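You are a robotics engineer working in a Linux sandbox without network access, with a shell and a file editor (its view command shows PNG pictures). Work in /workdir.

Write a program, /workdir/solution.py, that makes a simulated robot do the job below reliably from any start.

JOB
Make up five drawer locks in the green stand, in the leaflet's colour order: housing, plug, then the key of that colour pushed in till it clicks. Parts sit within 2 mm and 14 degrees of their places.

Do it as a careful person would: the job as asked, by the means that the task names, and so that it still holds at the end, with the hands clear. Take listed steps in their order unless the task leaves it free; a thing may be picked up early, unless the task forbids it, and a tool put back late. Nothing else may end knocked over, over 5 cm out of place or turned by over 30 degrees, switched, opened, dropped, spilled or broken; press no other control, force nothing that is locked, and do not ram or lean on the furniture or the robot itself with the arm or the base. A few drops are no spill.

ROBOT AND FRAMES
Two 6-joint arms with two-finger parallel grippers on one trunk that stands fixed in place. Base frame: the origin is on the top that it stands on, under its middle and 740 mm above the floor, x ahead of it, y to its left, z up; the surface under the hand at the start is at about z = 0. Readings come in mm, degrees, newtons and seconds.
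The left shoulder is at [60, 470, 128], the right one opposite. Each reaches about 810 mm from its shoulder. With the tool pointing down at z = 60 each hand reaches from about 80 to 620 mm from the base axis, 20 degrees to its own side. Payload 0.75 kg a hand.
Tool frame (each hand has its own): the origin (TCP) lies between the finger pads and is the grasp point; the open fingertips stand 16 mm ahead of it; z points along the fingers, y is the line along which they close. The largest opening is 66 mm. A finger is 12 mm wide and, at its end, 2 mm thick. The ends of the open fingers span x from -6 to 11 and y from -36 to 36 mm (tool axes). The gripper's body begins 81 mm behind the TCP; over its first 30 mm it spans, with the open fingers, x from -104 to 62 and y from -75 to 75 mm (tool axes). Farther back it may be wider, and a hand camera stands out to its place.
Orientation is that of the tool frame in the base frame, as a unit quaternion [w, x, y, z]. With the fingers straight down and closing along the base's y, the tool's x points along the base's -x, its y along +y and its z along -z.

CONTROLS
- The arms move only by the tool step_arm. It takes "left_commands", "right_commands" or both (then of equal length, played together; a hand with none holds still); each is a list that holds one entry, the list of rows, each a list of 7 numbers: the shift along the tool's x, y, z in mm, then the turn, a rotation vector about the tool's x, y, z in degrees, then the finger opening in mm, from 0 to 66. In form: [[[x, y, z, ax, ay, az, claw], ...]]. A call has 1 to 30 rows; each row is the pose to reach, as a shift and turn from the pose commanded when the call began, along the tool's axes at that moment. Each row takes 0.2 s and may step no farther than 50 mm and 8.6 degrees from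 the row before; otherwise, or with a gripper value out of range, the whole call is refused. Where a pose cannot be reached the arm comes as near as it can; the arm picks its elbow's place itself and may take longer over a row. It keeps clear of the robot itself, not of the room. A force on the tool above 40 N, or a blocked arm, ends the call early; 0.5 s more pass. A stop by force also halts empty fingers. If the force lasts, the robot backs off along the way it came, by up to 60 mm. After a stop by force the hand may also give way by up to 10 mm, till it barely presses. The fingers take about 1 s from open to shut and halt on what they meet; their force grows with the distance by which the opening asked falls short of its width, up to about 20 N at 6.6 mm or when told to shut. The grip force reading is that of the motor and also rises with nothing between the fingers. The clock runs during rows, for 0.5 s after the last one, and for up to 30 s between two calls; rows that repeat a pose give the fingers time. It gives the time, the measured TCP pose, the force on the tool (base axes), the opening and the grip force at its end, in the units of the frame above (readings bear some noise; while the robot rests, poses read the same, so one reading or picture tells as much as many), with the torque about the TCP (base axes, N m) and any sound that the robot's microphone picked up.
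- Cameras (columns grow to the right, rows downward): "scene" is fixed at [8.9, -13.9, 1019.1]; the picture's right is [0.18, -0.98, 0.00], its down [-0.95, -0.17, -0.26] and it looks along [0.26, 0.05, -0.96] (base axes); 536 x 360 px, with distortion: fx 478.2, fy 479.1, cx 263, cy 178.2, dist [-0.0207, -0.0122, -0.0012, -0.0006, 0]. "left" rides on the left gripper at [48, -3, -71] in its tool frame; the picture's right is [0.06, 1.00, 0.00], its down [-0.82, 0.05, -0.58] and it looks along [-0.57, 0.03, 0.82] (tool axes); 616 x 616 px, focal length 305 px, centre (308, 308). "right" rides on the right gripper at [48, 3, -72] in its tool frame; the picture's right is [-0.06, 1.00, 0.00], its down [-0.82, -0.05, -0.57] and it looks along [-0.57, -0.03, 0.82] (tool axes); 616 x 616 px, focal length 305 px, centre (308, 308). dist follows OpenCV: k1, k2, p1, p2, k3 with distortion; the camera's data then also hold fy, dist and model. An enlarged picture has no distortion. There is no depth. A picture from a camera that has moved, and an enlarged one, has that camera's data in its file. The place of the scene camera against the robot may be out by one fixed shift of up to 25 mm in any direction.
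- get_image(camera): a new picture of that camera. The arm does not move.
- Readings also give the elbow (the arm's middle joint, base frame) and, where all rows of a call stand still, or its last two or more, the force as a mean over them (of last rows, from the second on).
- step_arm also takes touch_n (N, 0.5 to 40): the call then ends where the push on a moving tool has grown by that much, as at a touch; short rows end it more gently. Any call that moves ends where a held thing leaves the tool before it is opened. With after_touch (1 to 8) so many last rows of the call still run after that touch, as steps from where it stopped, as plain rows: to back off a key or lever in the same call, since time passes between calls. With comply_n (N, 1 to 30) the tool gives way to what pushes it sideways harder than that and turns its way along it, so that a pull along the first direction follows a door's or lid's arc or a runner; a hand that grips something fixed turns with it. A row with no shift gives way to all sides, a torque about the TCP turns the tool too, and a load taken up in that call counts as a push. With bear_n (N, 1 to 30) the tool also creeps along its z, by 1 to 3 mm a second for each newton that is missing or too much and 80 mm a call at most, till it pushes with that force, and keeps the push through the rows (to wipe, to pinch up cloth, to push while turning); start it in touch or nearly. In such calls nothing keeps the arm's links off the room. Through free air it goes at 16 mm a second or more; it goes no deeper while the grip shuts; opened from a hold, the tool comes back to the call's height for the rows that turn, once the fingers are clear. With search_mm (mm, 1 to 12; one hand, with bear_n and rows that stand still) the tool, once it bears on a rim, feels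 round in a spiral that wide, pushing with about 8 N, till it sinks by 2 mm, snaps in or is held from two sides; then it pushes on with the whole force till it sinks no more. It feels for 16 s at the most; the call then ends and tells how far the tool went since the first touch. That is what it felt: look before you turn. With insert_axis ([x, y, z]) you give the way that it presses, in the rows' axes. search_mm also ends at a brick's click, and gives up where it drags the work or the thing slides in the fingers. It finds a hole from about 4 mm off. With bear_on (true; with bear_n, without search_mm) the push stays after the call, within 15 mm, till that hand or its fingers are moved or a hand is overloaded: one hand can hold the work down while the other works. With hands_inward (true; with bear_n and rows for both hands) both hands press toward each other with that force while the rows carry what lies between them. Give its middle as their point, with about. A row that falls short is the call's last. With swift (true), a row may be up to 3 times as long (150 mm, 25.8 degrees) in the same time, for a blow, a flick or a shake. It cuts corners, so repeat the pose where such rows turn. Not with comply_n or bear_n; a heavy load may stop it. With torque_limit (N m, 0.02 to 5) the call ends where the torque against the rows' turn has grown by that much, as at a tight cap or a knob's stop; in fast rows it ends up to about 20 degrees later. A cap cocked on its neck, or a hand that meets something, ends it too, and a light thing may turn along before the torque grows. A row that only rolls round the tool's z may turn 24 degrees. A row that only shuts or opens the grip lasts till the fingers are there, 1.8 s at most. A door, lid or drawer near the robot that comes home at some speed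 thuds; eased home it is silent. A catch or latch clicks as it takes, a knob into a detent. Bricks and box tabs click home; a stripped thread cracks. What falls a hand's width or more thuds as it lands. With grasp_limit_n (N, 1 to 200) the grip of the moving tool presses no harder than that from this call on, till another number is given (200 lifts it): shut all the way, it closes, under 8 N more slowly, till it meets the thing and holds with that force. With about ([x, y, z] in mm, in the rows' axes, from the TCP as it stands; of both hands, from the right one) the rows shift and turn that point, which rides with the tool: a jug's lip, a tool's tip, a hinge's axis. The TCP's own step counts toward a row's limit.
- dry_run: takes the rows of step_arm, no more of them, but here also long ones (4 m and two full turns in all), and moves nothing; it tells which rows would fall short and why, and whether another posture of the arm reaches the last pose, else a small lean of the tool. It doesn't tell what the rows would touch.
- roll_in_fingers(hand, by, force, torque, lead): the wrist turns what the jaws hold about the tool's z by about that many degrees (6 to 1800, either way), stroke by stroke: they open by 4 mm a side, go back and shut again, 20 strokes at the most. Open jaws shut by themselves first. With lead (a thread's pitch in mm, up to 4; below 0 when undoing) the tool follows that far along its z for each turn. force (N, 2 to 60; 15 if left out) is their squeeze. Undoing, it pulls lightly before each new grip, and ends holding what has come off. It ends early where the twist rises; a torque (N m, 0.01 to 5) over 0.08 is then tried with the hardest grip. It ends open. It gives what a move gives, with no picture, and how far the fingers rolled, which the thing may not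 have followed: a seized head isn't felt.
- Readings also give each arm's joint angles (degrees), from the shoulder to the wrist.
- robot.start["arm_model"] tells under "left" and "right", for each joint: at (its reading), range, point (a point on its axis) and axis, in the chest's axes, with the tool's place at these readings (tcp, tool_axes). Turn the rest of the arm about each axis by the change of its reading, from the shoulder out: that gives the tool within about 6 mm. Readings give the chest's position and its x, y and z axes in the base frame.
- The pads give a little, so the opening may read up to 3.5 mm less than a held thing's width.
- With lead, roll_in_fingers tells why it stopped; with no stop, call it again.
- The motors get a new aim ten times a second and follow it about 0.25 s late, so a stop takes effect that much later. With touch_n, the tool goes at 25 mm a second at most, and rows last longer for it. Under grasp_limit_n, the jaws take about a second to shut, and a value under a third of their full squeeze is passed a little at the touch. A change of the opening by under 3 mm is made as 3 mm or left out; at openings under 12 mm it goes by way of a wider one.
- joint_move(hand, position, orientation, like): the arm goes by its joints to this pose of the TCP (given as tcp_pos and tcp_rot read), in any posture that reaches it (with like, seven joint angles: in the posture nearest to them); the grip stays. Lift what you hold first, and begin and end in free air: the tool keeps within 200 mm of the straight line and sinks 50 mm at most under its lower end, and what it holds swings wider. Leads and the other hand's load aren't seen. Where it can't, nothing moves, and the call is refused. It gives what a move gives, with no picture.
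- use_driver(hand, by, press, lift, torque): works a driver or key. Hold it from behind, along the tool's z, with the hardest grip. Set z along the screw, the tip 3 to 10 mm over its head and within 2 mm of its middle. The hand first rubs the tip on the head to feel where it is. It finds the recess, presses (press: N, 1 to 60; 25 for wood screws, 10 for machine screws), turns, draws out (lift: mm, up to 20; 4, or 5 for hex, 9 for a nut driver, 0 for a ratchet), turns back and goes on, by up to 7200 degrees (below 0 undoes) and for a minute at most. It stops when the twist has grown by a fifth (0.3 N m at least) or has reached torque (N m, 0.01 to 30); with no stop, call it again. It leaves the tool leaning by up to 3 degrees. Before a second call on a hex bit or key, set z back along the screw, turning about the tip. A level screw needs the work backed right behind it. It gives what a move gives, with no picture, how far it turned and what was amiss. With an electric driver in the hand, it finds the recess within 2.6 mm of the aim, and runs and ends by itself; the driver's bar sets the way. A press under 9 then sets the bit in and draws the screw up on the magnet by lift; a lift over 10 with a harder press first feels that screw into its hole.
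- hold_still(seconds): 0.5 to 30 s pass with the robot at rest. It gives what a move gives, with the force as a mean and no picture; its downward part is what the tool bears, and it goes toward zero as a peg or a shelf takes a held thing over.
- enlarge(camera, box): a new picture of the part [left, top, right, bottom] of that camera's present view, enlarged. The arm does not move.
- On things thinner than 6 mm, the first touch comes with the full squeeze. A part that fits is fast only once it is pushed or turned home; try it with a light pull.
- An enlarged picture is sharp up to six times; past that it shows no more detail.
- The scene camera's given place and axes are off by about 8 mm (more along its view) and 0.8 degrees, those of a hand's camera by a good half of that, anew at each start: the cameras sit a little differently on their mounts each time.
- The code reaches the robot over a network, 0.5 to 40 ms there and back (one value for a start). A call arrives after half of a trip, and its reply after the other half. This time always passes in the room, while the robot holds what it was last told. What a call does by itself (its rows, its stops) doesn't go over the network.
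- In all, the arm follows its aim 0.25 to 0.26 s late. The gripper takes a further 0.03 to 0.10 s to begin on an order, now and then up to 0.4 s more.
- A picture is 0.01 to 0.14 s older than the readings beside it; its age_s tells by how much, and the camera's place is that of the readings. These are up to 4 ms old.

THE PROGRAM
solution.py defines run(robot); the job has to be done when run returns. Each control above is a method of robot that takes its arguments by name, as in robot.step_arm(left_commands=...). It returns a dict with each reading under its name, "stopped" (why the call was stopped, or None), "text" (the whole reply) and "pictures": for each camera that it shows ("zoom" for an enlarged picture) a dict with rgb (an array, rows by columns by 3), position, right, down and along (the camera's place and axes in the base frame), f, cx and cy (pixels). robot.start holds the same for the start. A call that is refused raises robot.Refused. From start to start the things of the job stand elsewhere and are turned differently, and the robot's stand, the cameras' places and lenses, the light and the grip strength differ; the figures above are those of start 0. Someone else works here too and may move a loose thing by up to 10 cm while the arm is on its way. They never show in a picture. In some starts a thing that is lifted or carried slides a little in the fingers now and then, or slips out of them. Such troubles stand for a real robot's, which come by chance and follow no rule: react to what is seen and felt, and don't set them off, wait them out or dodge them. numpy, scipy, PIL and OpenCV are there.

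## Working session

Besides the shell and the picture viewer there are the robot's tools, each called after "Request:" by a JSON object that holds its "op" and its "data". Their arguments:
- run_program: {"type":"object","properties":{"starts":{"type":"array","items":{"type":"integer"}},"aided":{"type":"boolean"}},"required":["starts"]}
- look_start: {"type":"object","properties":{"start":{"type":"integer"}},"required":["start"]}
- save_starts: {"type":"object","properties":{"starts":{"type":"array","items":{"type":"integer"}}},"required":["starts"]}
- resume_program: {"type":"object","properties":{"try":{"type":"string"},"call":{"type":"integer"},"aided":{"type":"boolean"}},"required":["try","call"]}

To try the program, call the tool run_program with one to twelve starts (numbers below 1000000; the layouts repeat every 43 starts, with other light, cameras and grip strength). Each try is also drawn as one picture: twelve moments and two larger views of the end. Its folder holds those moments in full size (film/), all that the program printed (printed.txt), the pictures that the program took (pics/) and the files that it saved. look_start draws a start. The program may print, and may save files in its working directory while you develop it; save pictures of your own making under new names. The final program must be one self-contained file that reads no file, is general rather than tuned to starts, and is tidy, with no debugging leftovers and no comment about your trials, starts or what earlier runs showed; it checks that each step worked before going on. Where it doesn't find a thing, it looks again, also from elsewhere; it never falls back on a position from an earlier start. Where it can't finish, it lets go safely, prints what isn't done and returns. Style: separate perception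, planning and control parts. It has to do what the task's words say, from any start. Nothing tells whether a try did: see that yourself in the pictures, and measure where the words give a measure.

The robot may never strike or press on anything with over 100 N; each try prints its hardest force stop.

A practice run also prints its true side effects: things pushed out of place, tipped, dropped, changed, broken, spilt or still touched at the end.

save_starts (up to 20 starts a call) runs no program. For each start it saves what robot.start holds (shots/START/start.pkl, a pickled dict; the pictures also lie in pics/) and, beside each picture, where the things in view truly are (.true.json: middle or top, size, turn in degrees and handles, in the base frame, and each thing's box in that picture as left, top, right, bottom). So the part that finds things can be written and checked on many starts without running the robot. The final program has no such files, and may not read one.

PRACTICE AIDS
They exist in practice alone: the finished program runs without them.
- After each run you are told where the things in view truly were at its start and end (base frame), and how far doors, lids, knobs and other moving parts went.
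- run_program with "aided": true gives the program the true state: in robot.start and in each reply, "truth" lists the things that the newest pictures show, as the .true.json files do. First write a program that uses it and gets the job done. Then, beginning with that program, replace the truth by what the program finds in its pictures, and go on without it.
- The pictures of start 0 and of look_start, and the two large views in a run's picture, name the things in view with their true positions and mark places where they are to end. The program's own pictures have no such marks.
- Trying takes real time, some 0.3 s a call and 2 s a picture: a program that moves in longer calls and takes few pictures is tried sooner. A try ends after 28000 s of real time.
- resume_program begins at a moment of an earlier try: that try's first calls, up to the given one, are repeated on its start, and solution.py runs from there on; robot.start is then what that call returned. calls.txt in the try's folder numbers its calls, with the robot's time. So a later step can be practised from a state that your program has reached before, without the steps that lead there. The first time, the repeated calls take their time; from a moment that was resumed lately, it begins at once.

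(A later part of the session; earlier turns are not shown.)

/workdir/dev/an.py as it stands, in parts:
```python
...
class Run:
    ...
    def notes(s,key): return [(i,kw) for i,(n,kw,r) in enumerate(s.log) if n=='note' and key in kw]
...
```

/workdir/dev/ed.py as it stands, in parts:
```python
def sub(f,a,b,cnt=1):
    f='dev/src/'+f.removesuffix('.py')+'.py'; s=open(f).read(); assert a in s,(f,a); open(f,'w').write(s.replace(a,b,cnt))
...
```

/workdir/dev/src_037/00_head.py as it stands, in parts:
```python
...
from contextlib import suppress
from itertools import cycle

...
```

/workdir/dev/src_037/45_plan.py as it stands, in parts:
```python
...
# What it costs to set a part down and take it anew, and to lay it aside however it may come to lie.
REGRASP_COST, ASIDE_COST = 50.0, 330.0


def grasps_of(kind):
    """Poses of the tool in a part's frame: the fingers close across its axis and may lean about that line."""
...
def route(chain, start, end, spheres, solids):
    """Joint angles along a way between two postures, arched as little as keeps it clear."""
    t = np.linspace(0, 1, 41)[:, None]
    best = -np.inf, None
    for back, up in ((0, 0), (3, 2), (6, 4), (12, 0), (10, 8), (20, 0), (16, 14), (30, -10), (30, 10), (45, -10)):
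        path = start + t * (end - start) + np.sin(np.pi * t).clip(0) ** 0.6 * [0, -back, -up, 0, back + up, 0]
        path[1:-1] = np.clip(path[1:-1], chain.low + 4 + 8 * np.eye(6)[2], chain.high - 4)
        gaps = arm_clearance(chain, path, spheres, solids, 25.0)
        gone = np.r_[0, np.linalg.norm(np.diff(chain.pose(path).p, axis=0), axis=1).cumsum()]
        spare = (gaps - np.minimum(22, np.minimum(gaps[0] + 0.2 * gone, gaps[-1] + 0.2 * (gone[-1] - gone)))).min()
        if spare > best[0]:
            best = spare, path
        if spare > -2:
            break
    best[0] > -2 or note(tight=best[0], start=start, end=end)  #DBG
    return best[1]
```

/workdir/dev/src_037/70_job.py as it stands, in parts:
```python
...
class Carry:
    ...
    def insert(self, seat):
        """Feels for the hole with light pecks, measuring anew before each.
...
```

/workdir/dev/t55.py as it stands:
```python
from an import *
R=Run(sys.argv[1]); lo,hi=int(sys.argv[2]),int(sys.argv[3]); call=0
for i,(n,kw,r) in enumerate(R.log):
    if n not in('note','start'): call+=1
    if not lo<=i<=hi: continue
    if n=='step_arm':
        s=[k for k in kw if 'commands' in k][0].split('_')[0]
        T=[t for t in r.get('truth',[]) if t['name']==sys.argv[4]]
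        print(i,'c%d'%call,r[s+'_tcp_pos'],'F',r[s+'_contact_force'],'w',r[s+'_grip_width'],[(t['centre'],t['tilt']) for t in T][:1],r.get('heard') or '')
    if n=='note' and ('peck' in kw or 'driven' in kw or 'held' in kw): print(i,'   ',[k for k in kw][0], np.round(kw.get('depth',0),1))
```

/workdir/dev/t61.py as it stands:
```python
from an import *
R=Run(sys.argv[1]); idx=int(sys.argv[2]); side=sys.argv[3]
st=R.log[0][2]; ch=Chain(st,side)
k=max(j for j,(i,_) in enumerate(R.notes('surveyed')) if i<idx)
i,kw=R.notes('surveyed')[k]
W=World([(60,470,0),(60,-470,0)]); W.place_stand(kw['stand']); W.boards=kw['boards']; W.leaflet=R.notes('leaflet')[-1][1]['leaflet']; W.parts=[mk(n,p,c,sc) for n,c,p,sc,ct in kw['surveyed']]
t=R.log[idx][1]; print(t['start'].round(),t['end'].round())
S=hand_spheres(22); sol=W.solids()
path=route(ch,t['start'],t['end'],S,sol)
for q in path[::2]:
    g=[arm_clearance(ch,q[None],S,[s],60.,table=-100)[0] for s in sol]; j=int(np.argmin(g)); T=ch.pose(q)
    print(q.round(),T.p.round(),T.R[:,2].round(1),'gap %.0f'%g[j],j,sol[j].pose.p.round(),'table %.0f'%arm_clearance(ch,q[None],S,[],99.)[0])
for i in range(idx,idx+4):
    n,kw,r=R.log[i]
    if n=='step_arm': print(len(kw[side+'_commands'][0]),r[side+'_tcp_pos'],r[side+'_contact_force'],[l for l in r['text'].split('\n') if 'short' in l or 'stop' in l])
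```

View /workdir/runs/037_start456/film.png

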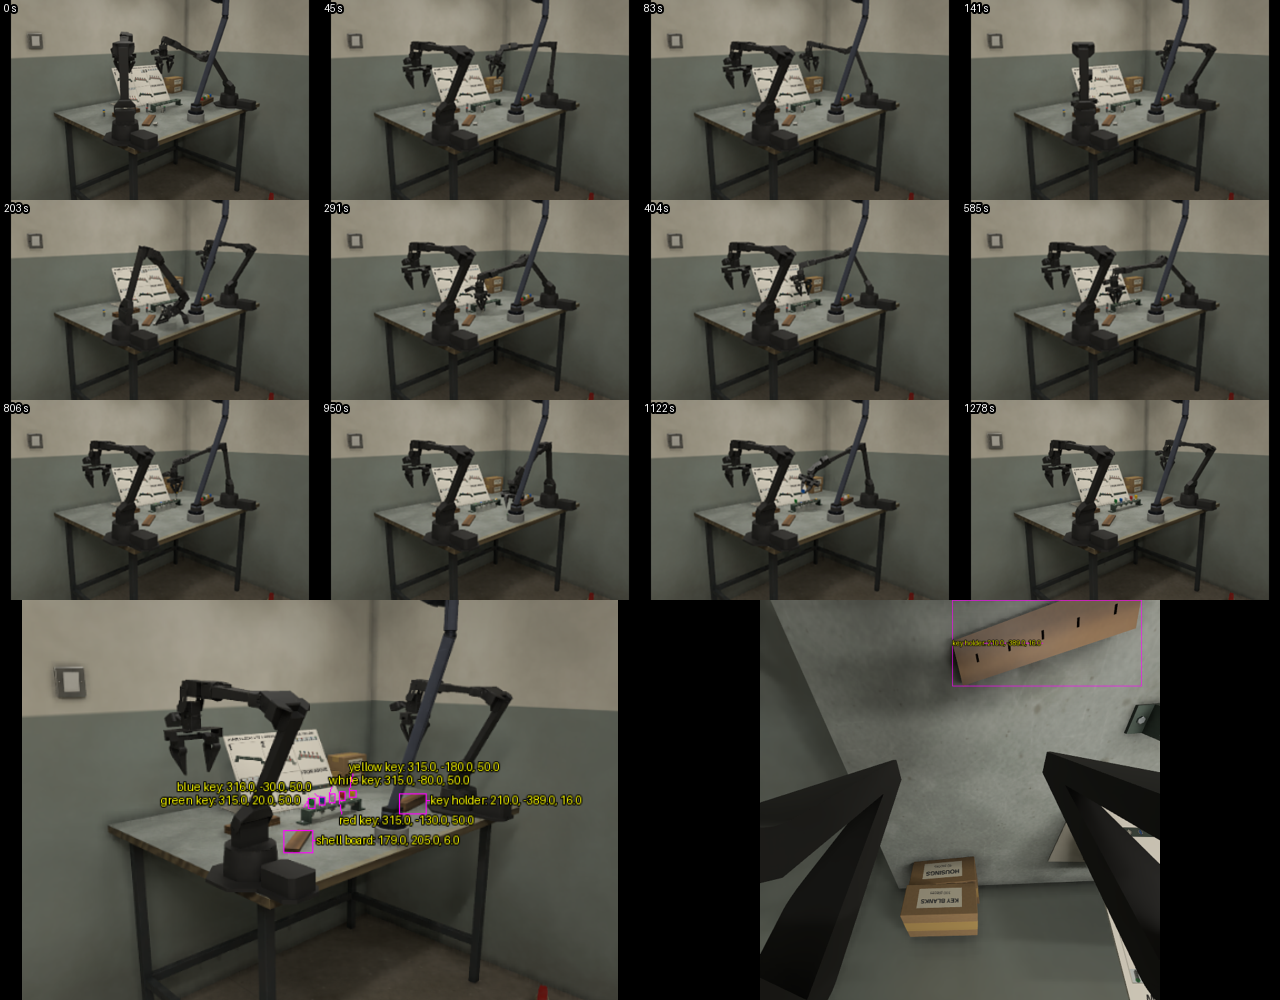

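```bash
cd /workdir && export OMP_NUM_THREADS=1 OPENBLAS_NUM_THREADS=1 && python3 - <<'EOF'
import sys; sys.path.insert(0,'dev')
from ed import *
sub('00_head','from itertools import cycle','from itertools import cycle, product')
sub('45_plan','''    """Joint angles along a way between two postures, arched as little as keeps it clear."""''','''    """Joint angles along a way between two postures, arched up and outward as little as keeps it clear."""''')
sub('45_plan','''    for back, up in ((0, 0), (3, 2), (6, 4), (12, 0), (10, 8), (20, 0), (16, 14), (30, -10), (30, 10), (45, -10)):
        path = start + t * (end - start) + np.sin(np.pi * t).clip(0) ** 0.6 * [0, -back,''','''    for outward, (back, up) in product((0, 6, 12, 20), ARCHES):
        path = start + t * (end - start) + np.sin(np.pi * t).clip(0) ** 0.6 * [-outward, -back,''')
sub('45_plan','''REGRASP_COST, ASIDE_COST = 50.0, 330.0
''','''REGRASP_COST, ASIDE_COST = 50.0, 330.0
# Degrees by which a route may draw the shoulder back and the elbow up, half way along.
ARCHES = ((0, 0), (3, 2), (6, 4), (12, 0), (10, 8), (20, 0), (16, 14), (30, -10), (30, 10), (45, -10))
''')
EOF
python3 dev/t61.py 037_start456 374 left | cut -c1-120; grep -c tight dev/src/45_plan.py; python3 - <<'EOF'
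import sys; sys.path.insert(0,'dev')
from an import *
for d in sorted(glob.glob('runs/03[123567]_start*')):
    t=[(i,round(kw['tight'])) for i,kw in Run(d).notes('tight')]
    if t: print(d,t)
EOF
```

```text
[106.  12. 120. -25.  86. -26.] [82. 51. 49. -9. 39. 15.]
[106.  12. 120. -25.  86. -26.] [ 77. 225.  64.] [ 0.6  0.4 -0.7] gap 30 17 [ 87. 228.  11.] table 52
[103.   4. 120. -24.  90. -24.] [ 90. 231. 104.] [ 0.5  0.4 -0.8] gap 60 0 [  0.   0. 400.] table 90
[101.   1. 118. -23.  91. -22.] [ 95. 226. 122.] [ 0.5  0.4 -0.8] gap 60 0 [  0.   0. 400.] table 99
[ 99.  -1. 116. -23.  91. -20.] [ 99. 217. 137.] [ 0.4  0.3 -0.8] gap 56 0 [  0.   0. 400.] table 99
[ 97.  -2. 114. -22.  91. -18.] [103. 206. 149.] [ 0.4  0.3 -0.9] gap 45 0 [  0.   0. 400.] table 99
[ 95.  -3. 111. -21.  90. -16.] [107. 193. 160.] [ 0.4  0.3 -0.9] gap 37 0 [  0.   0. 400.] table 99
[ 93.  -3. 108. -20.  89. -14.] [112. 178. 170.] [ 0.4  0.2 -0.9] gap 30 0 [  0.   0. 400.] table 99
[ 92.  -2. 105. -19.  88. -12.] [116. 162. 180.] [ 0.3  0.2 -0.9] gap 26 0 [  0.   0. 400.] table 99
[ 90.  -2. 102. -19.  86. -10.] [121. 144. 188.] [ 0.3  0.1 -0.9] gap 25 0 [  0.   0. 400.] table 99
[ 89.  -0.  98. -18.  84.  -8.] [126. 123. 195.] [ 0.3  0.  -1. ] gap 28 0 [  0.   0. 400.] table 99
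[ 88.   2.  95. -17.  82.  -6.] [132. 101. 201.] [ 0.3 -0.  -1. ] gap 34 0 [  0.   0. 400.] table 99
[ 87.   4.  91. -16.  80.  -3.] [138.  77. 206.] [ 0.3 -0.1 -1. ] gap 41 0 [  0.   0. 400.] table 99
[ 86.   6.  88. -15.  77.  -1.] [144.  51. 209.] [ 0.3 -0.1 -1. ] gap 29 0 [  0.   0. 400.] table 99
[ 85.  10.  84. -15.  74.   1.] [150.  23. 209.] [ 0.3 -0.2 -0.9] gap 23 0 [  0.   0. 400.] table 99
[ 84.  13.  80. -14.  70.   3.] [157.  -6. 208.] [ 0.3 -0.3 -0.9] gap 28 0 [  0.   0. 400.] table 99
[ 83.  17.  75. -13.  67.   5.] [164. -37. 203.] [ 0.2 -0.3 -0.9] gap 33 0 [  0.   0. 400.] table 99
[ 82.  22.  71. -12.  63.   7.] [171. -70. 195.] [ 0.2 -0.4 -0.9] gap 48 0 [  0.   0. 400.] table 99
[ 82.  27.  66. -11.  58.   9.] [ 178. -103.  182.] [ 0.2 -0.5 -0.9] gap 56 0 [  0.   0. 400.] table 99
[ 81.  33.  61. -11.  53.  11.] [ 184. -137.  162.] [ 0.2 -0.5 -0.8] gap 60 0 [  0.   0. 400.] table 99
[ 81.  40.  56. -10.  48.  13.] [ 187. -173.  133.] [ 0.2 -0.6 -0.8] gap 60 0 [  0.   0. 400.] table 99
[82. 51. 49. -9. 39. 15.] [ 179. -216.   62.] [ 0.2 -0.6 -0.8] gap 60 0 [  0.   0. 400.] table 45
28 [185.5, -212.4, 56.5] [-3.0, 12.1, 0.1] []
1
runs/033_start38 [(1676, -6)]
runs/033_start39 [(743, -5)]
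runs/033_start49 [(637, -5), (651, -3)]
runs/036_start437 [(798, -13)]
runs/036_start445 [(453, -8)]
runs/037_start456 [(374, -24)]
```

```bash
cd /workdir && export OMP_NUM_THREADS=1 OPENBLAS_NUM_THREADS=1 && python3 dev/t55.py 037_start456 760 822 'drawer lock housing' | cut -c1-110; python3 dev/pv.py 037_start456 765 776 800 909
```

```text
768 c302 [354.5, -121.8, 63.0] F [7.8, 6.9, -0.7] w 31.9 [([315.0, -30.0, 35.0], 0)] 
769 c303 [351.4, -118.8, 55.0] F [6.5, 6.1, -0.8] w 31.9 [([315.0, -30.0, 35.0], 0)] 
771 c304 [353.0, -119.8, 51.4] F [5.3, 3.9, -0.5] w 31.9 [([315.0, -30.0, 35.0], 0)] 
773 c305 [351.7, -120.7, 50.0] F [3.9, 2.9, 0.3] w 31.9 [([315.0, -30.0, 35.0], 0)] 
775 c306 [350.1, -120.3, 49.6] F [3.9, 3.7, 1.1] w 31.9 [([315.0, -30.0, 35.0], 0)] 
777 c307 [352.7, -120.3, 48.8] F [0.6, 1.9, 0.9] w 31.9 [([315.0, -30.0, 35.0], 0)] 
782 c309 [350.5, -120.7, 48.8] F [-1.4, -1.7, -0.5] w 31.9 [([315.0, -30.0, 35.0], 0)] 
784 c310 [352.3, -119.4, 46.8] F [1.7, 1.8, 1.1] w 31.9 [([315.0, -30.0, 35.0], 0)] 
786 c311 [351.1, -119.8, 44.9] F [2.6, 2.1, 2.2] w 31.9 [([315.0, -30.0, 35.0], 0)] 
788 c312 [352.3, -120.2, 41.6] F [0.0, 1.0, 2.4] w 31.9 [([315.0, -30.0, 35.0], 0)] 
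790 c313 [351.0, -120.3, 36.1] F [-5.0, -4.2, 0.6] w 31.9 [([315.0, -30.0, 35.0], 0)] 
792 c314 [353.0, -120.0, 34.6] F [0.7, -0.1, 1.8] w 31.9 [([315.0, -30.0, 35.0], 0)] 
794 c315 [351.8, -117.0, 39.6] F [0.5, 0.3, -4.0] w 31.9 [([315.0, -30.0, 35.0], 0)] 
795 c316 [348.8, -117.9, 39.8] F [5.1, 5.3, -1.7] w 31.9 [([315.0, -30.0, 35.0], 0)] 
797 c317 [349.2, -120.2, 39.7] F [4.3, 2.8, -1.8] w 31.9 [([315.0, -30.0, 35.0], 0)] 
800 c318 [348.8, -120.6, 39.9] F [2.7, 2.8, 0.8] w 21.4 [([315.0, -30.0, 35.0], 0)] 
801 c319 [355.0, -121.6, 73.1] F [0.3, 0.9, -3.6] w 21.1 [([315.0, -30.0, 35.0], 0)] 
802 c320 [354.0, -122.7, 94.7] F [1.2, 0.4, -3.8] w 21.1 [([315.0, -30.0, 35.0], 0)] 
805     held 0
807 c322 [353.3, -122.2, 131.1] F [-0.3, 0.3, -3.5] w 21.1 [([315.0, -30.0, 35.0], 0)] 
808 c323 [213.9, -117.4, 72.0] F [0.9, 0.9, 2.3] w 21.1 [([315.0, -30.0, 35.0], 0)] 
809 c324 [213.8, -118.1, 58.3] F [0.8, 0.4, 2.4] w 21.1 [([315.0, -30.0, 35.0], 0)] 
811 c325 [213.5, -118.3, 44.4] F [0.1, -0.2, 3.2] w 21.1 [([315.0, -30.0, 35.0], 0)] 
813 c326 [210.1, -117.0, 32.8] F [-0.5, 1.0, 5.1] w 21.1 [([315.0, -30.0, 35.0], 0)] 
815 c327 [210.4, -117.1, 27.9] F [-2.5, -5.3, 21.9] w 21.1 [([315.0, -30.0, 35.0], 0)] 
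817 c328 [210.6, -116.8, 28.0] F [-3.3, -7.3, 13.2] w 21.1 [([315.0, -30.0, 35.0], 0)] 
818 c329 [210.6, -116.9, 23.0] F [0.4, -1.1, 0.5] w 32.2 [([315.0, -30.0, 35.0], 0)] 
819 c330 [210.9, -118.4, 31.8] F [0.6, 0.7, -4.0] w 32.2 [([315.0, -30.0, 35.0], 0)] 
820 c331 [210.2, -119.5, 58.8] F [0.8, -0.2, -4.6] w 32.2 [([315.0, -30.0, 35.0], 0)] 
822 c332 [135.4, -76.6, 236.8] F [-0.4, 0.6, -3.4] w 66.0 [([315.0, -30.0, 35.0], 0)] 
```

```bash
cd /workdir && export OMP_NUM_THREADS=1 OPENBLAS_NUM_THREADS=1 && cat > dev/t62.py <<'EOF'
from an import *
R=Run(sys.argv[1]); lo,hi=int(sys.argv[2]),int(sys.argv[3]); prev=None
for i,(n,kw,r) in enumerate(R.log):
    if n=='step_arm' and lo<=i<=hi:
        s=[k for k in kw if 'commands' in k][0].split('_')[0]; rows=np.array(kw[s+'_commands'][0])
        w,x,y,z=r[s+'_tcp_rot']; Rm=Rotation.from_quat([x,y,z,w]).as_matrix()
        print(i,len(rows),'cmd',(Rm@rows[-1,:3]).round(1),(Rm@rows[-1,3:6]).round(1),'at',r[s+'_tcp_pos'],r[s+'_joint angles'],'F',r[s+'_contact_force'])
EOF
python3 dev/t62.py 037_start456 784 820 | cut -c1-200
```

```text
784 2 cmd [ 1.6  1.2 -4.6] [ 0.4 -0.5  0.2] at [352.3, -119.4, 46.8] [42.4, 34.3, 0.0, 77.4, 18.3, 82.3, 46.9] F [1.7, 1.8, 1.1]
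786 2 cmd [-1.5 -1.3 -3.4] [-0.4  0.5  0. ] at [351.1, -119.8, 44.9] [42.4, 34.3, 0.0, 77.8, 18.3, 82.1, 46.9] F [2.6, 2.1, 2.2]
788 2 cmd [ 2.1 -0.7 -5.2] [-0.2 -0.6 -0.1] at [352.3, -120.2, 41.6] [42.4, 34.3, 0.0, 78.3, 18.0, 81.0, 46.9] F [0.0, 1.0, 2.4]
790 2 cmd [ 0.6  1.7 -1.6] [ 0.2  2.2 -0.5] at [351.0, -120.3, 36.1] [42.1, 36.1, 0.0, 76.9, 18.9, 82.9, 46.7] F [-5.0, -4.2, 0.6]
792 2 cmd [ 1.1 -2.6 -5. ] [-0.6 -0.6  0. ] at [353.0, -120.0, 34.6] [42.1, 36.2, 0.0, 76.9, 18.6, 82.4, 46.6] F [0.7, -0.1, 1.8]
794 2 cmd [ 0.8  7.3 21.7] [ 2.1 -2.5  0.7] at [351.8, -117.0, 39.6] [42.6, 35.4, 0.0, 77.0, 18.3, 82.0, 46.6] F [0.5, 0.3, -4.0]
795 2 cmd [-5.5 -4.5 -5.9] [-1.   2.5 -1.2] at [348.8, -117.9, 39.8] [42.4, 35.4, 0.0, 77.4, 19.3, 82.5, 46.9] F [5.1, 5.3, -1.7]
797 2 cmd [ 0.4 -2.5 -0.5] [-0.8 -0.2  0.2] at [349.2, -120.2, 39.7] [42.3, 35.4, 0.0, 77.4, 18.9, 82.8, 47.1] F [4.3, 2.8, -1.8]
800 3 cmd [-0. -0.  0.] [-0.  0. -0.] at [348.8, -120.6, 39.9] [42.3, 35.3, 0.0, 77.4, 18.9, 83.0, 47.4] F [2.7, 2.8, 0.8]
801 5 cmd [ 5.3  1.8 39.9] [ 1.5 -1.7  0.1] at [355.0, -121.6, 73.1] [41.9, 33.0, 0.0, 74.6, 18.2, 87.0, 48.5] F [0.3, 0.9, -3.6]
802 2 cmd [ 0.3 -0.9 22. ] [-0.2 -0.2  0.1] at [354.0, -122.7, 94.7] [41.9, 31.5, 0.0, 72.8, 18.2, 90.1, 49.5] F [1.2, 0.4, -3.8]
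807 3 cmd [-0.9  0.2 35.5] [0.3 0.3 0.2] at [353.3, -122.2, 131.1] [41.8, 29.8, 0.0, 68.6, 18.6, 95.6, 51.0] F [-0.3, 0.3, -3.5]
808 7 cmd [-143.4    2.8  -72. ] [-1.9  1.6 -1. ] at [213.9, -117.4, 72.0] [55.6, 17.1, 0.0, 101.1, 22.2, 72.9, 57.2] F [0.9, 0.9, 2.3]
809 2 cmd [ -1.   -1.6 -13.7] [-1.1  0.8  0.3] at [213.8, -118.1, 58.3] [55.7, 18.8, 0.0, 101.5, 22.2, 71.7, 56.9] F [0.8, 0.4, 2.4]
811 2 cmd [ -0.2  -0.8 -13.2] [-0.8  0.4 -0.1] at [213.5, -118.3, 44.4] [55.7, 20.6, 0.0, 101.8, 22.3, 70.7, 56.5] F [0.1, -0.2, 3.2]
813 2 cmd [ -0.4  -0.9 -14. ] [-0.9  0.5 -0. ] at [210.1, -117.0, 32.8] [56.1, 22.3, 0.0, 101.8, 22.7, 70.0, 56.2] F [-0.5, 1.0, 5.1]
815 2 cmd [ -1.9  -1.1 -12.3] [-0.9  0.9 -0.1] at [210.4, -117.1, 27.9] [55.7, 23.1, 0.0, 101.9, 23.5, 69.8, 55.8] F [-2.5, -5.3, 21.9]
817 2 cmd [1.  4.  5.9] [ 0.8  0.2 -0.2] at [210.6, -116.8, 28.0] [55.6, 23.3, 0.0, 101.6, 23.6, 70.1, 55.8] F [-3.3, -7.3, 13.2]
818 3 cmd [ 0.  0. -0.] [ 0. -0. -0.] at [210.6, -116.9, 23.0] [55.6, 24.1, 0.0, 101.6, 23.6, 69.7, 55.8] F [0.4, -1.1, 0.5]
819 3 cmd [ 1.7  2.5 20.2] [ 0.8 -0.5  0. ] at [210.9, -118.4, 31.8] [55.6, 23.2, 0.0, 101.1, 23.1, 71.5, 56.9] F [0.6, 0.7, -4.0]
820 2 cmd [-0.1 -0.7 28.1] [-0.1 -0.   0.2] at [210.2, -119.5, 58.8] [55.6, 20.3, 0.0, 99.8, 22.6, 75.3, 58.4] F [0.8, -0.2, -4.6]
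```

View /workdir/view/m1.png

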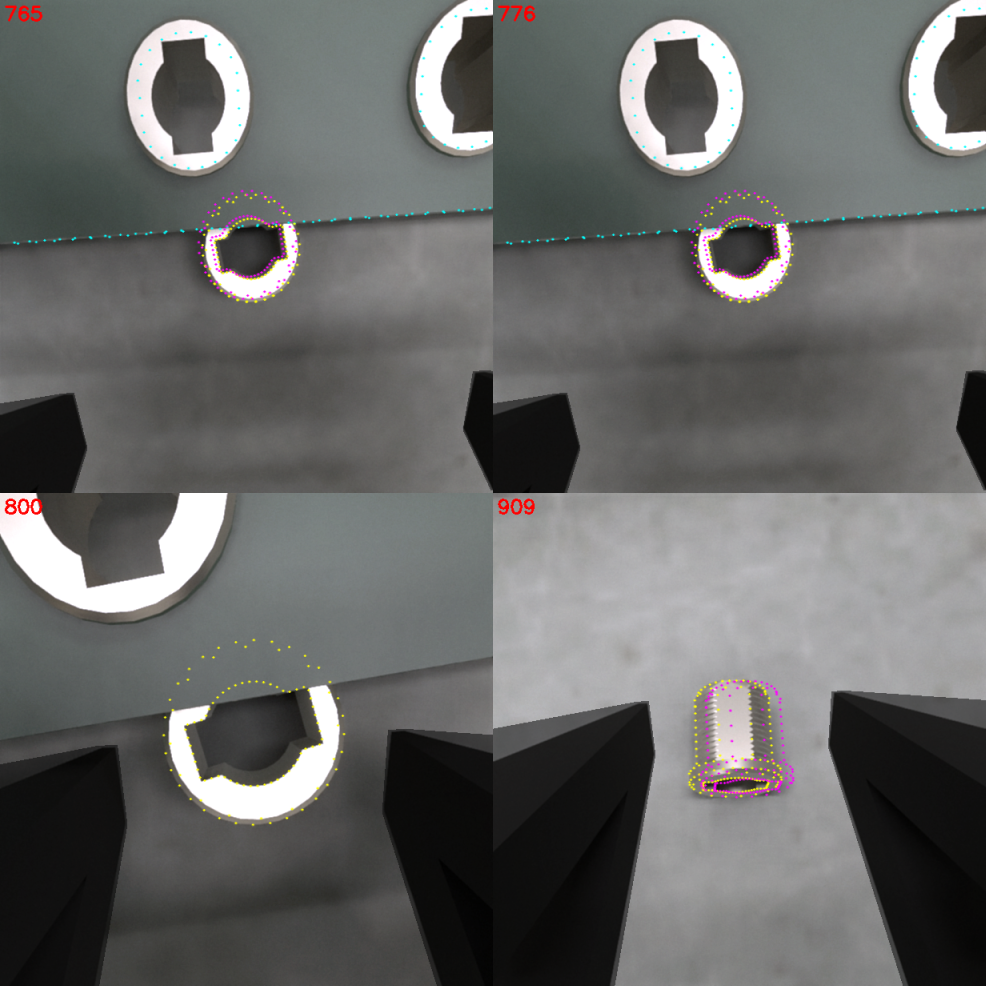

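```bash
cd /workdir && ls dev/src && wc -l dev/src/*
```

```text
00_head.py
10_shapes.py
20_vision.py
25_models.py
27_kinds.py
30_calib.py
35_find.py
40_kin.py
45_plan.py
50_arm.py
60_scout.py
70_job.py
   146 dev/src/00_head.py
    65 dev/src/10_shapes.py
   290 dev/src/20_vision.py
   201 dev/src/25_models.py
   157 dev/src/27_kinds.py
   109 dev/src/30_calib.py
   420 dev/src/35_find.py
   101 dev/src/40_kin.py
   233 dev/src/45_plan.py
   218 dev/src/50_arm.py
   237 dev/src/60_scout.py
   388 dev/src/70_job.py
  2565 total
```

```bash
cd /workdir && cat dev/src/50_arm*
```

```text
# ---------------------------------------------------------------- control: one arm

# Degrees by which friction lets each joint trail its aim.
DEAD_BAND = np.array([0.12, 0.8, 0.48, 0.2, 0.25, 0.2])
# Newtons: what friction adds to the upward force while a hand sinks freely, at least and at most; the hardest push.
FREE_DRAG, HARDEST_PUSH = (2.0, 4.0), 32.0
# Millimetres by which a hand may leave its line on the way straight down.
WIDEST_STRAY = 5.0


class Mishap(Exception):
    """A step didn't work out; the job goes on from a fresh look."""


SETBACKS = (Mishap, ValueError, LookupError, cv2.error)


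class Arm:
    """One arm with its gripper and camera. q are the motors' readings, q + offset the true joint angles.

    berth is the room round its base from which the robot keeps the hand out.
    """

    def __init__(self, robot, side):
        self.robot, self.side = robot, side
        self.sign = 1 if side == "left" else -1
        self.chain = Chain(robot.start, side)
        self.claw, self.clicked = WIDE, False
        self.berth = Solid(Pose(self.chain.points[0] * [1, 1, 0]), (0, 0, 88), 106)
        self.lag, self.offset = np.zeros(6), np.zeros(6)
        self.read(robot.start)
        self.eye = Eye(self.chain.pose(self.q).inv() * View(robot.start["pictures"][side]).camera)

    @property
    def pose(self):
        return self.chain.pose(self.q + self.offset)

    @property
    def holding(self):
        return self.claw == 0 and self.width > 3

    def read(self, reply):
        """Takes in a reply; the joint angles are refined by the tool's pose, which is given more finely."""
        w, x, y, z = reply[self.side + "_tcp_rot"]
        read = Pose(reply[self.side + "_tcp_pos"], Rotation.from_quat([x, y, z, w]).as_matrix())
        q = np.array(reply[self.side + "_joint angles"])[JOINTS]
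        tool, jac = self.chain.jacobian(q)
        self.q = q + np.linalg.solve(jac.T @ jac + np.eye(6), jac.T @ read.minus(tool))
        self.width = reply[self.side + "_grip_width"]
        self.force = np.array(reply[self.side + "_contact_force"])
        self.clicked |= any(sound in str(reply.get("heard")) for sound in ("snap", "click"))

    def look(self, at=None, size=None, box=None):
        """A picture from the hand: the whole, or enlarged to a box of pixels or to so many mm round a point."""
        if at is not None:
            whole = View(self.robot.start["pictures"][self.side])
            whole.camera = self.pose * self.eye.pose
            half = int(np.clip(size / 2 * whole.scale(at), whole.size[0] / 12, whole.size[0] / 2))
            u, v = np.clip(whole.project(at), half, whole.size - half).astype(int).tolist()
            box = [u - half, v - half, u + half, v + half]
        if box is None:
            view = View(self.robot.get_image(camera=self.side)["pictures"][self.side])
        else:
            view = View(self.robot.enlarge(camera=self.side, box=box)["pictures"]["zoom"])
        view.rgb = cv2.transform(view.rgb, np.diag(self.eye.gains))
        q = self.chain.solve(view.camera * self.eye.given.inv(), self.q)
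        if q is not None:
            self.lag, self.q = self.lag + self.q - q, q
        tool = self.pose
        view.camera = tool * self.eye.pose
        for side in (1, -1):
            for corners in (FINGER_CORNERS, FINGER_ROOT):
                view.hide(tool(finger_points(corners, self.width, side)))
        margin = 2 * int(0.25 * view.scale(tool(FINGERTIP))) + 3
        view.hidden = cv2.dilate(view.hidden, np.ones((margin, margin), np.uint8))
        note(cam=view.camera, tool=tool, width=self.width, side=self.side, gains=self.eye.gains)  #DBG
        return view

    def commands(self, aims):
        """The rows for some aims, which are given as motor angles."""
        steps = self.chain.pose(self.q + self.lag).inv() * self.chain.pose(np.array(aims))
        return {self.side + "_commands": [np.c_[steps.p, turn_of(steps.R), np.full(len(aims), self.claw)].tolist()]}

    def reaches(self, goal):
        """Whether the robot lets the tool go straight to a pose near by."""
        q = self.chain.solve(goal, self.q + self.offset)
        return q is not None and "short" not in self.robot.dry_run(**self.commands([q - self.offset]))["text"]

    def widen_berth(self):
        if self.q[2] > FOLDED:
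            self.berth = Solid(self.berth.pose, self.berth.half + 3 * EZ, self.berth.radius + 5)

    def send(self, aims, claw=None, pressing=False):
        """Plays rows. Unless it is pressing, what lag friction doesn't explain is taken for sag."""
        before, held = self.q, self.holding and claw is None
        self.claw = self.claw if claw is None else float(min(claw, WIDE))
        try:
            reply = self.robot.step_arm(**self.commands(aims))
        except self.robot.Refused as refusal:
            self.lag = np.zeros(6)
            raise Mishap(f"the {self.side} arm refused a move: {refusal}") from refusal
        self.read(reply)
        moved = self.q - before
        trust = 0 if pressing else np.clip((np.abs(moved) - 0.1) / 3.0, 0, 1) * 0.7 + 0.3 * (np.abs(moved) > 0.1)
        if "short by" not in reply["text"]:
            self.lag = aims[-1] - self.q
        self.lag += trust * (np.sign(moved) * DEAD_BAND - self.lag)
        if reply["stopped"]:
            self.lag = np.zeros(6)
            raise Mishap(f"the {self.side} arm was stopped: {reply['stopped']}")
        if held and not self.holding:
            raise Mishap(f"the {self.side} hand holds nothing")

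    def grip(self, opening):
        self.send([self.q + self.lag] * 3, opening)

    def relax(self):
        """Takes back the push that the arm has built up against something."""
        self.send([self.q] * 2)

    def follow(self, path, step=33.0, claw=None, pressing=False):
        """Moves along true joint angles, so many mm a row, with each aim ahead by what friction will take."""
        tools = self.chain.pose(path)
        turns = np.linalg.norm(turn_of(tools.R[1:] @ flipped(tools.R[:-1])), axis=1)
        rows = np.r_[0, np.maximum(np.linalg.norm(np.diff(tools.p, axis=0), axis=1) / step, turns / 6.0).cumsum()]
        at = np.linspace(0, rows[-1], max(2, int(np.ceil(rows[-1])) + 1))
        path = np.stack([np.interp(at, rows, joint) for joint in np.transpose(path)], 1)
        for first in range(0, len(path) - 1, 28):
            lag, aims = self.lag if pressing else np.clip(self.lag, -2.5 * DEAD_BAND, 2.5 * DEAD_BAND), []
            piece = path[first:first + 29]
            for a, b in zip(piece, piece[1:]):
                way = np.sign(b - a) * (np.abs(b - a) > 0.02)
                lag = lag + way * np.maximum(0.85 * DEAD_BAND - way * lag, 0)
                aims.append(b - self.offset + lag)
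            self.send(aims + aims[-1:], claw, pressing)

    def go(self, *goals, **options):
        """Moves the tool in straight lines through some poses."""
        path, start = [self.q + self.offset], self.pose
        for goal in goals:
            gap = goal.minus(start)
            for t in np.linspace(0, 1, 2 + int(np.abs(gap).max() / 12))[1:]:
                path.append(self.chain.solve(start.nudged(gap * t), path[-1]))
                if path[-1] is None:
                    raise Mishap(f"the {self.side} arm can't reach that far")
            start = goal
        self.follow(np.array(path), **options)

    def miss(self, goal, tip):
        """The level shift that would bring a point of the tool over its place in a pose."""
        return (goal(tip) - self.pose(tip)) * [1, 1, 0]

    def steer(self, goal, tip, drop=0.0, pressing=False):
        """Brings a point of the tool over its place while it sinks; a small miss is left to the wrist, which sticks least."""
        here, miss, now = self.pose, self.miss(goal, tip), self.q + self.offset
        q = self.chain.solve(here.shifted(-drop * EZ), now)
        if q is None or np.linalg.norm(miss) > 3 or np.abs(goal.minus(here)[3:]).max() > 2:
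            return self.go(goal.shifted((here.p[2] - drop - goal.p[2]) * EZ), pressing=pressing)
        if np.linalg.norm(miss) > 0.15:
            tool, axes, points = self.chain.links(q)
            jac = np.c_[np.radians(np.cross(axes, tool(tip) - points))[:, :2], axes[:, 2]][3:].T
            q[3:] += np.linalg.solve(jac.T @ jac + 0.05 * np.eye(3), jac.T @ miss)
        self.follow(np.array([now, q]), pressing=pressing)

    def settle(self, goal, tolerance, tip=FINGERTIP):
        for _ in range(3):
            if np.linalg.norm(self.miss(goal, tip)) > tolerance:
                self.steer(goal, tip)
                note(settle=-self.miss(goal, tip))  #DBG

    def creep(self, goal, step, limit, tip=None, until=lambda: False):
        """Sinks step by step to the height of a pose, straight down or steering a point of the tool to its place.

        Tells whether it got there; it stops where its push has grown by the limit in N, or a little more while it makes headway,
        and where it slides off sideways.
        """
        free, short, start = None, 0.0, self.pose
        for _ in range(60):
            here = self.pose
            gap = here.p[2] - goal.p[2]
            if gap < 0.5 or until():
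                return True
            drop = min(step, max(gap, 1.0))
            self.steer(*((here, FINGERTIP) if tip is None else (goal, tip)), drop, pressing=True)
            headway = here.p[2] - self.pose.p[2]
            short += drop - headway
            note(creep=np.r_[-self.miss(goal, FINGERTIP if tip is None else tip)[:2], self.pose.p[2] - goal.p[2]], force=self.force, short=short, free=free)  #DBG
            if free is None or headway > 0.6 * drop:
                free, short = np.clip(self.force[2], *FREE_DRAG), 0.0
            push = self.force[2] - free
            if push > limit + 2.5 * (short < 3.5) or short > 2 * limit + 2 or np.linalg.norm(self.force) > HARDEST_PUSH:
                break
            if tip is None and np.linalg.norm(self.miss(start, FINGERTIP)) > WIDEST_STRAY:
                break
        return until()

    def rise(self, height, **options):
        """Moves straight up, drawing in toward the shoulder where the arm would get too long."""
        tool = self.pose
        inward = unit((self.chain.points[1] - tool.p) * [1, 1, 0])
        goals = tool.shifted(height * EZ + np.outer(np.arange(0, 60, 4.0), inward))
        self.go(goals[np.argmax(self.chain.reach(goals)[:, 2] > 12)], **options)

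    def swing(self, q, solids, load=None, claw=None):
        """Goes to a posture by a clear route; load are spheres in the tool frame that it carries."""
        if q is None or not np.all(np.isfinite(q)):
            raise Mishap(f"the {self.side} arm can't reach that far")
        spheres = hand_spheres(self.width if claw is None else max(claw, self.width))
        spheres = spheres if load is None else np.vstack([spheres, load])
        try:
            self.follow(route(self.chain, self.q + self.offset, q, spheres, solids), claw=claw)
            if np.linalg.norm(self.pose.p - self.chain.pose(q).p) > 20:
                raise Mishap(f"the {self.side} arm fell short")
        except Mishap:
            self.widen_berth()
            raise
```

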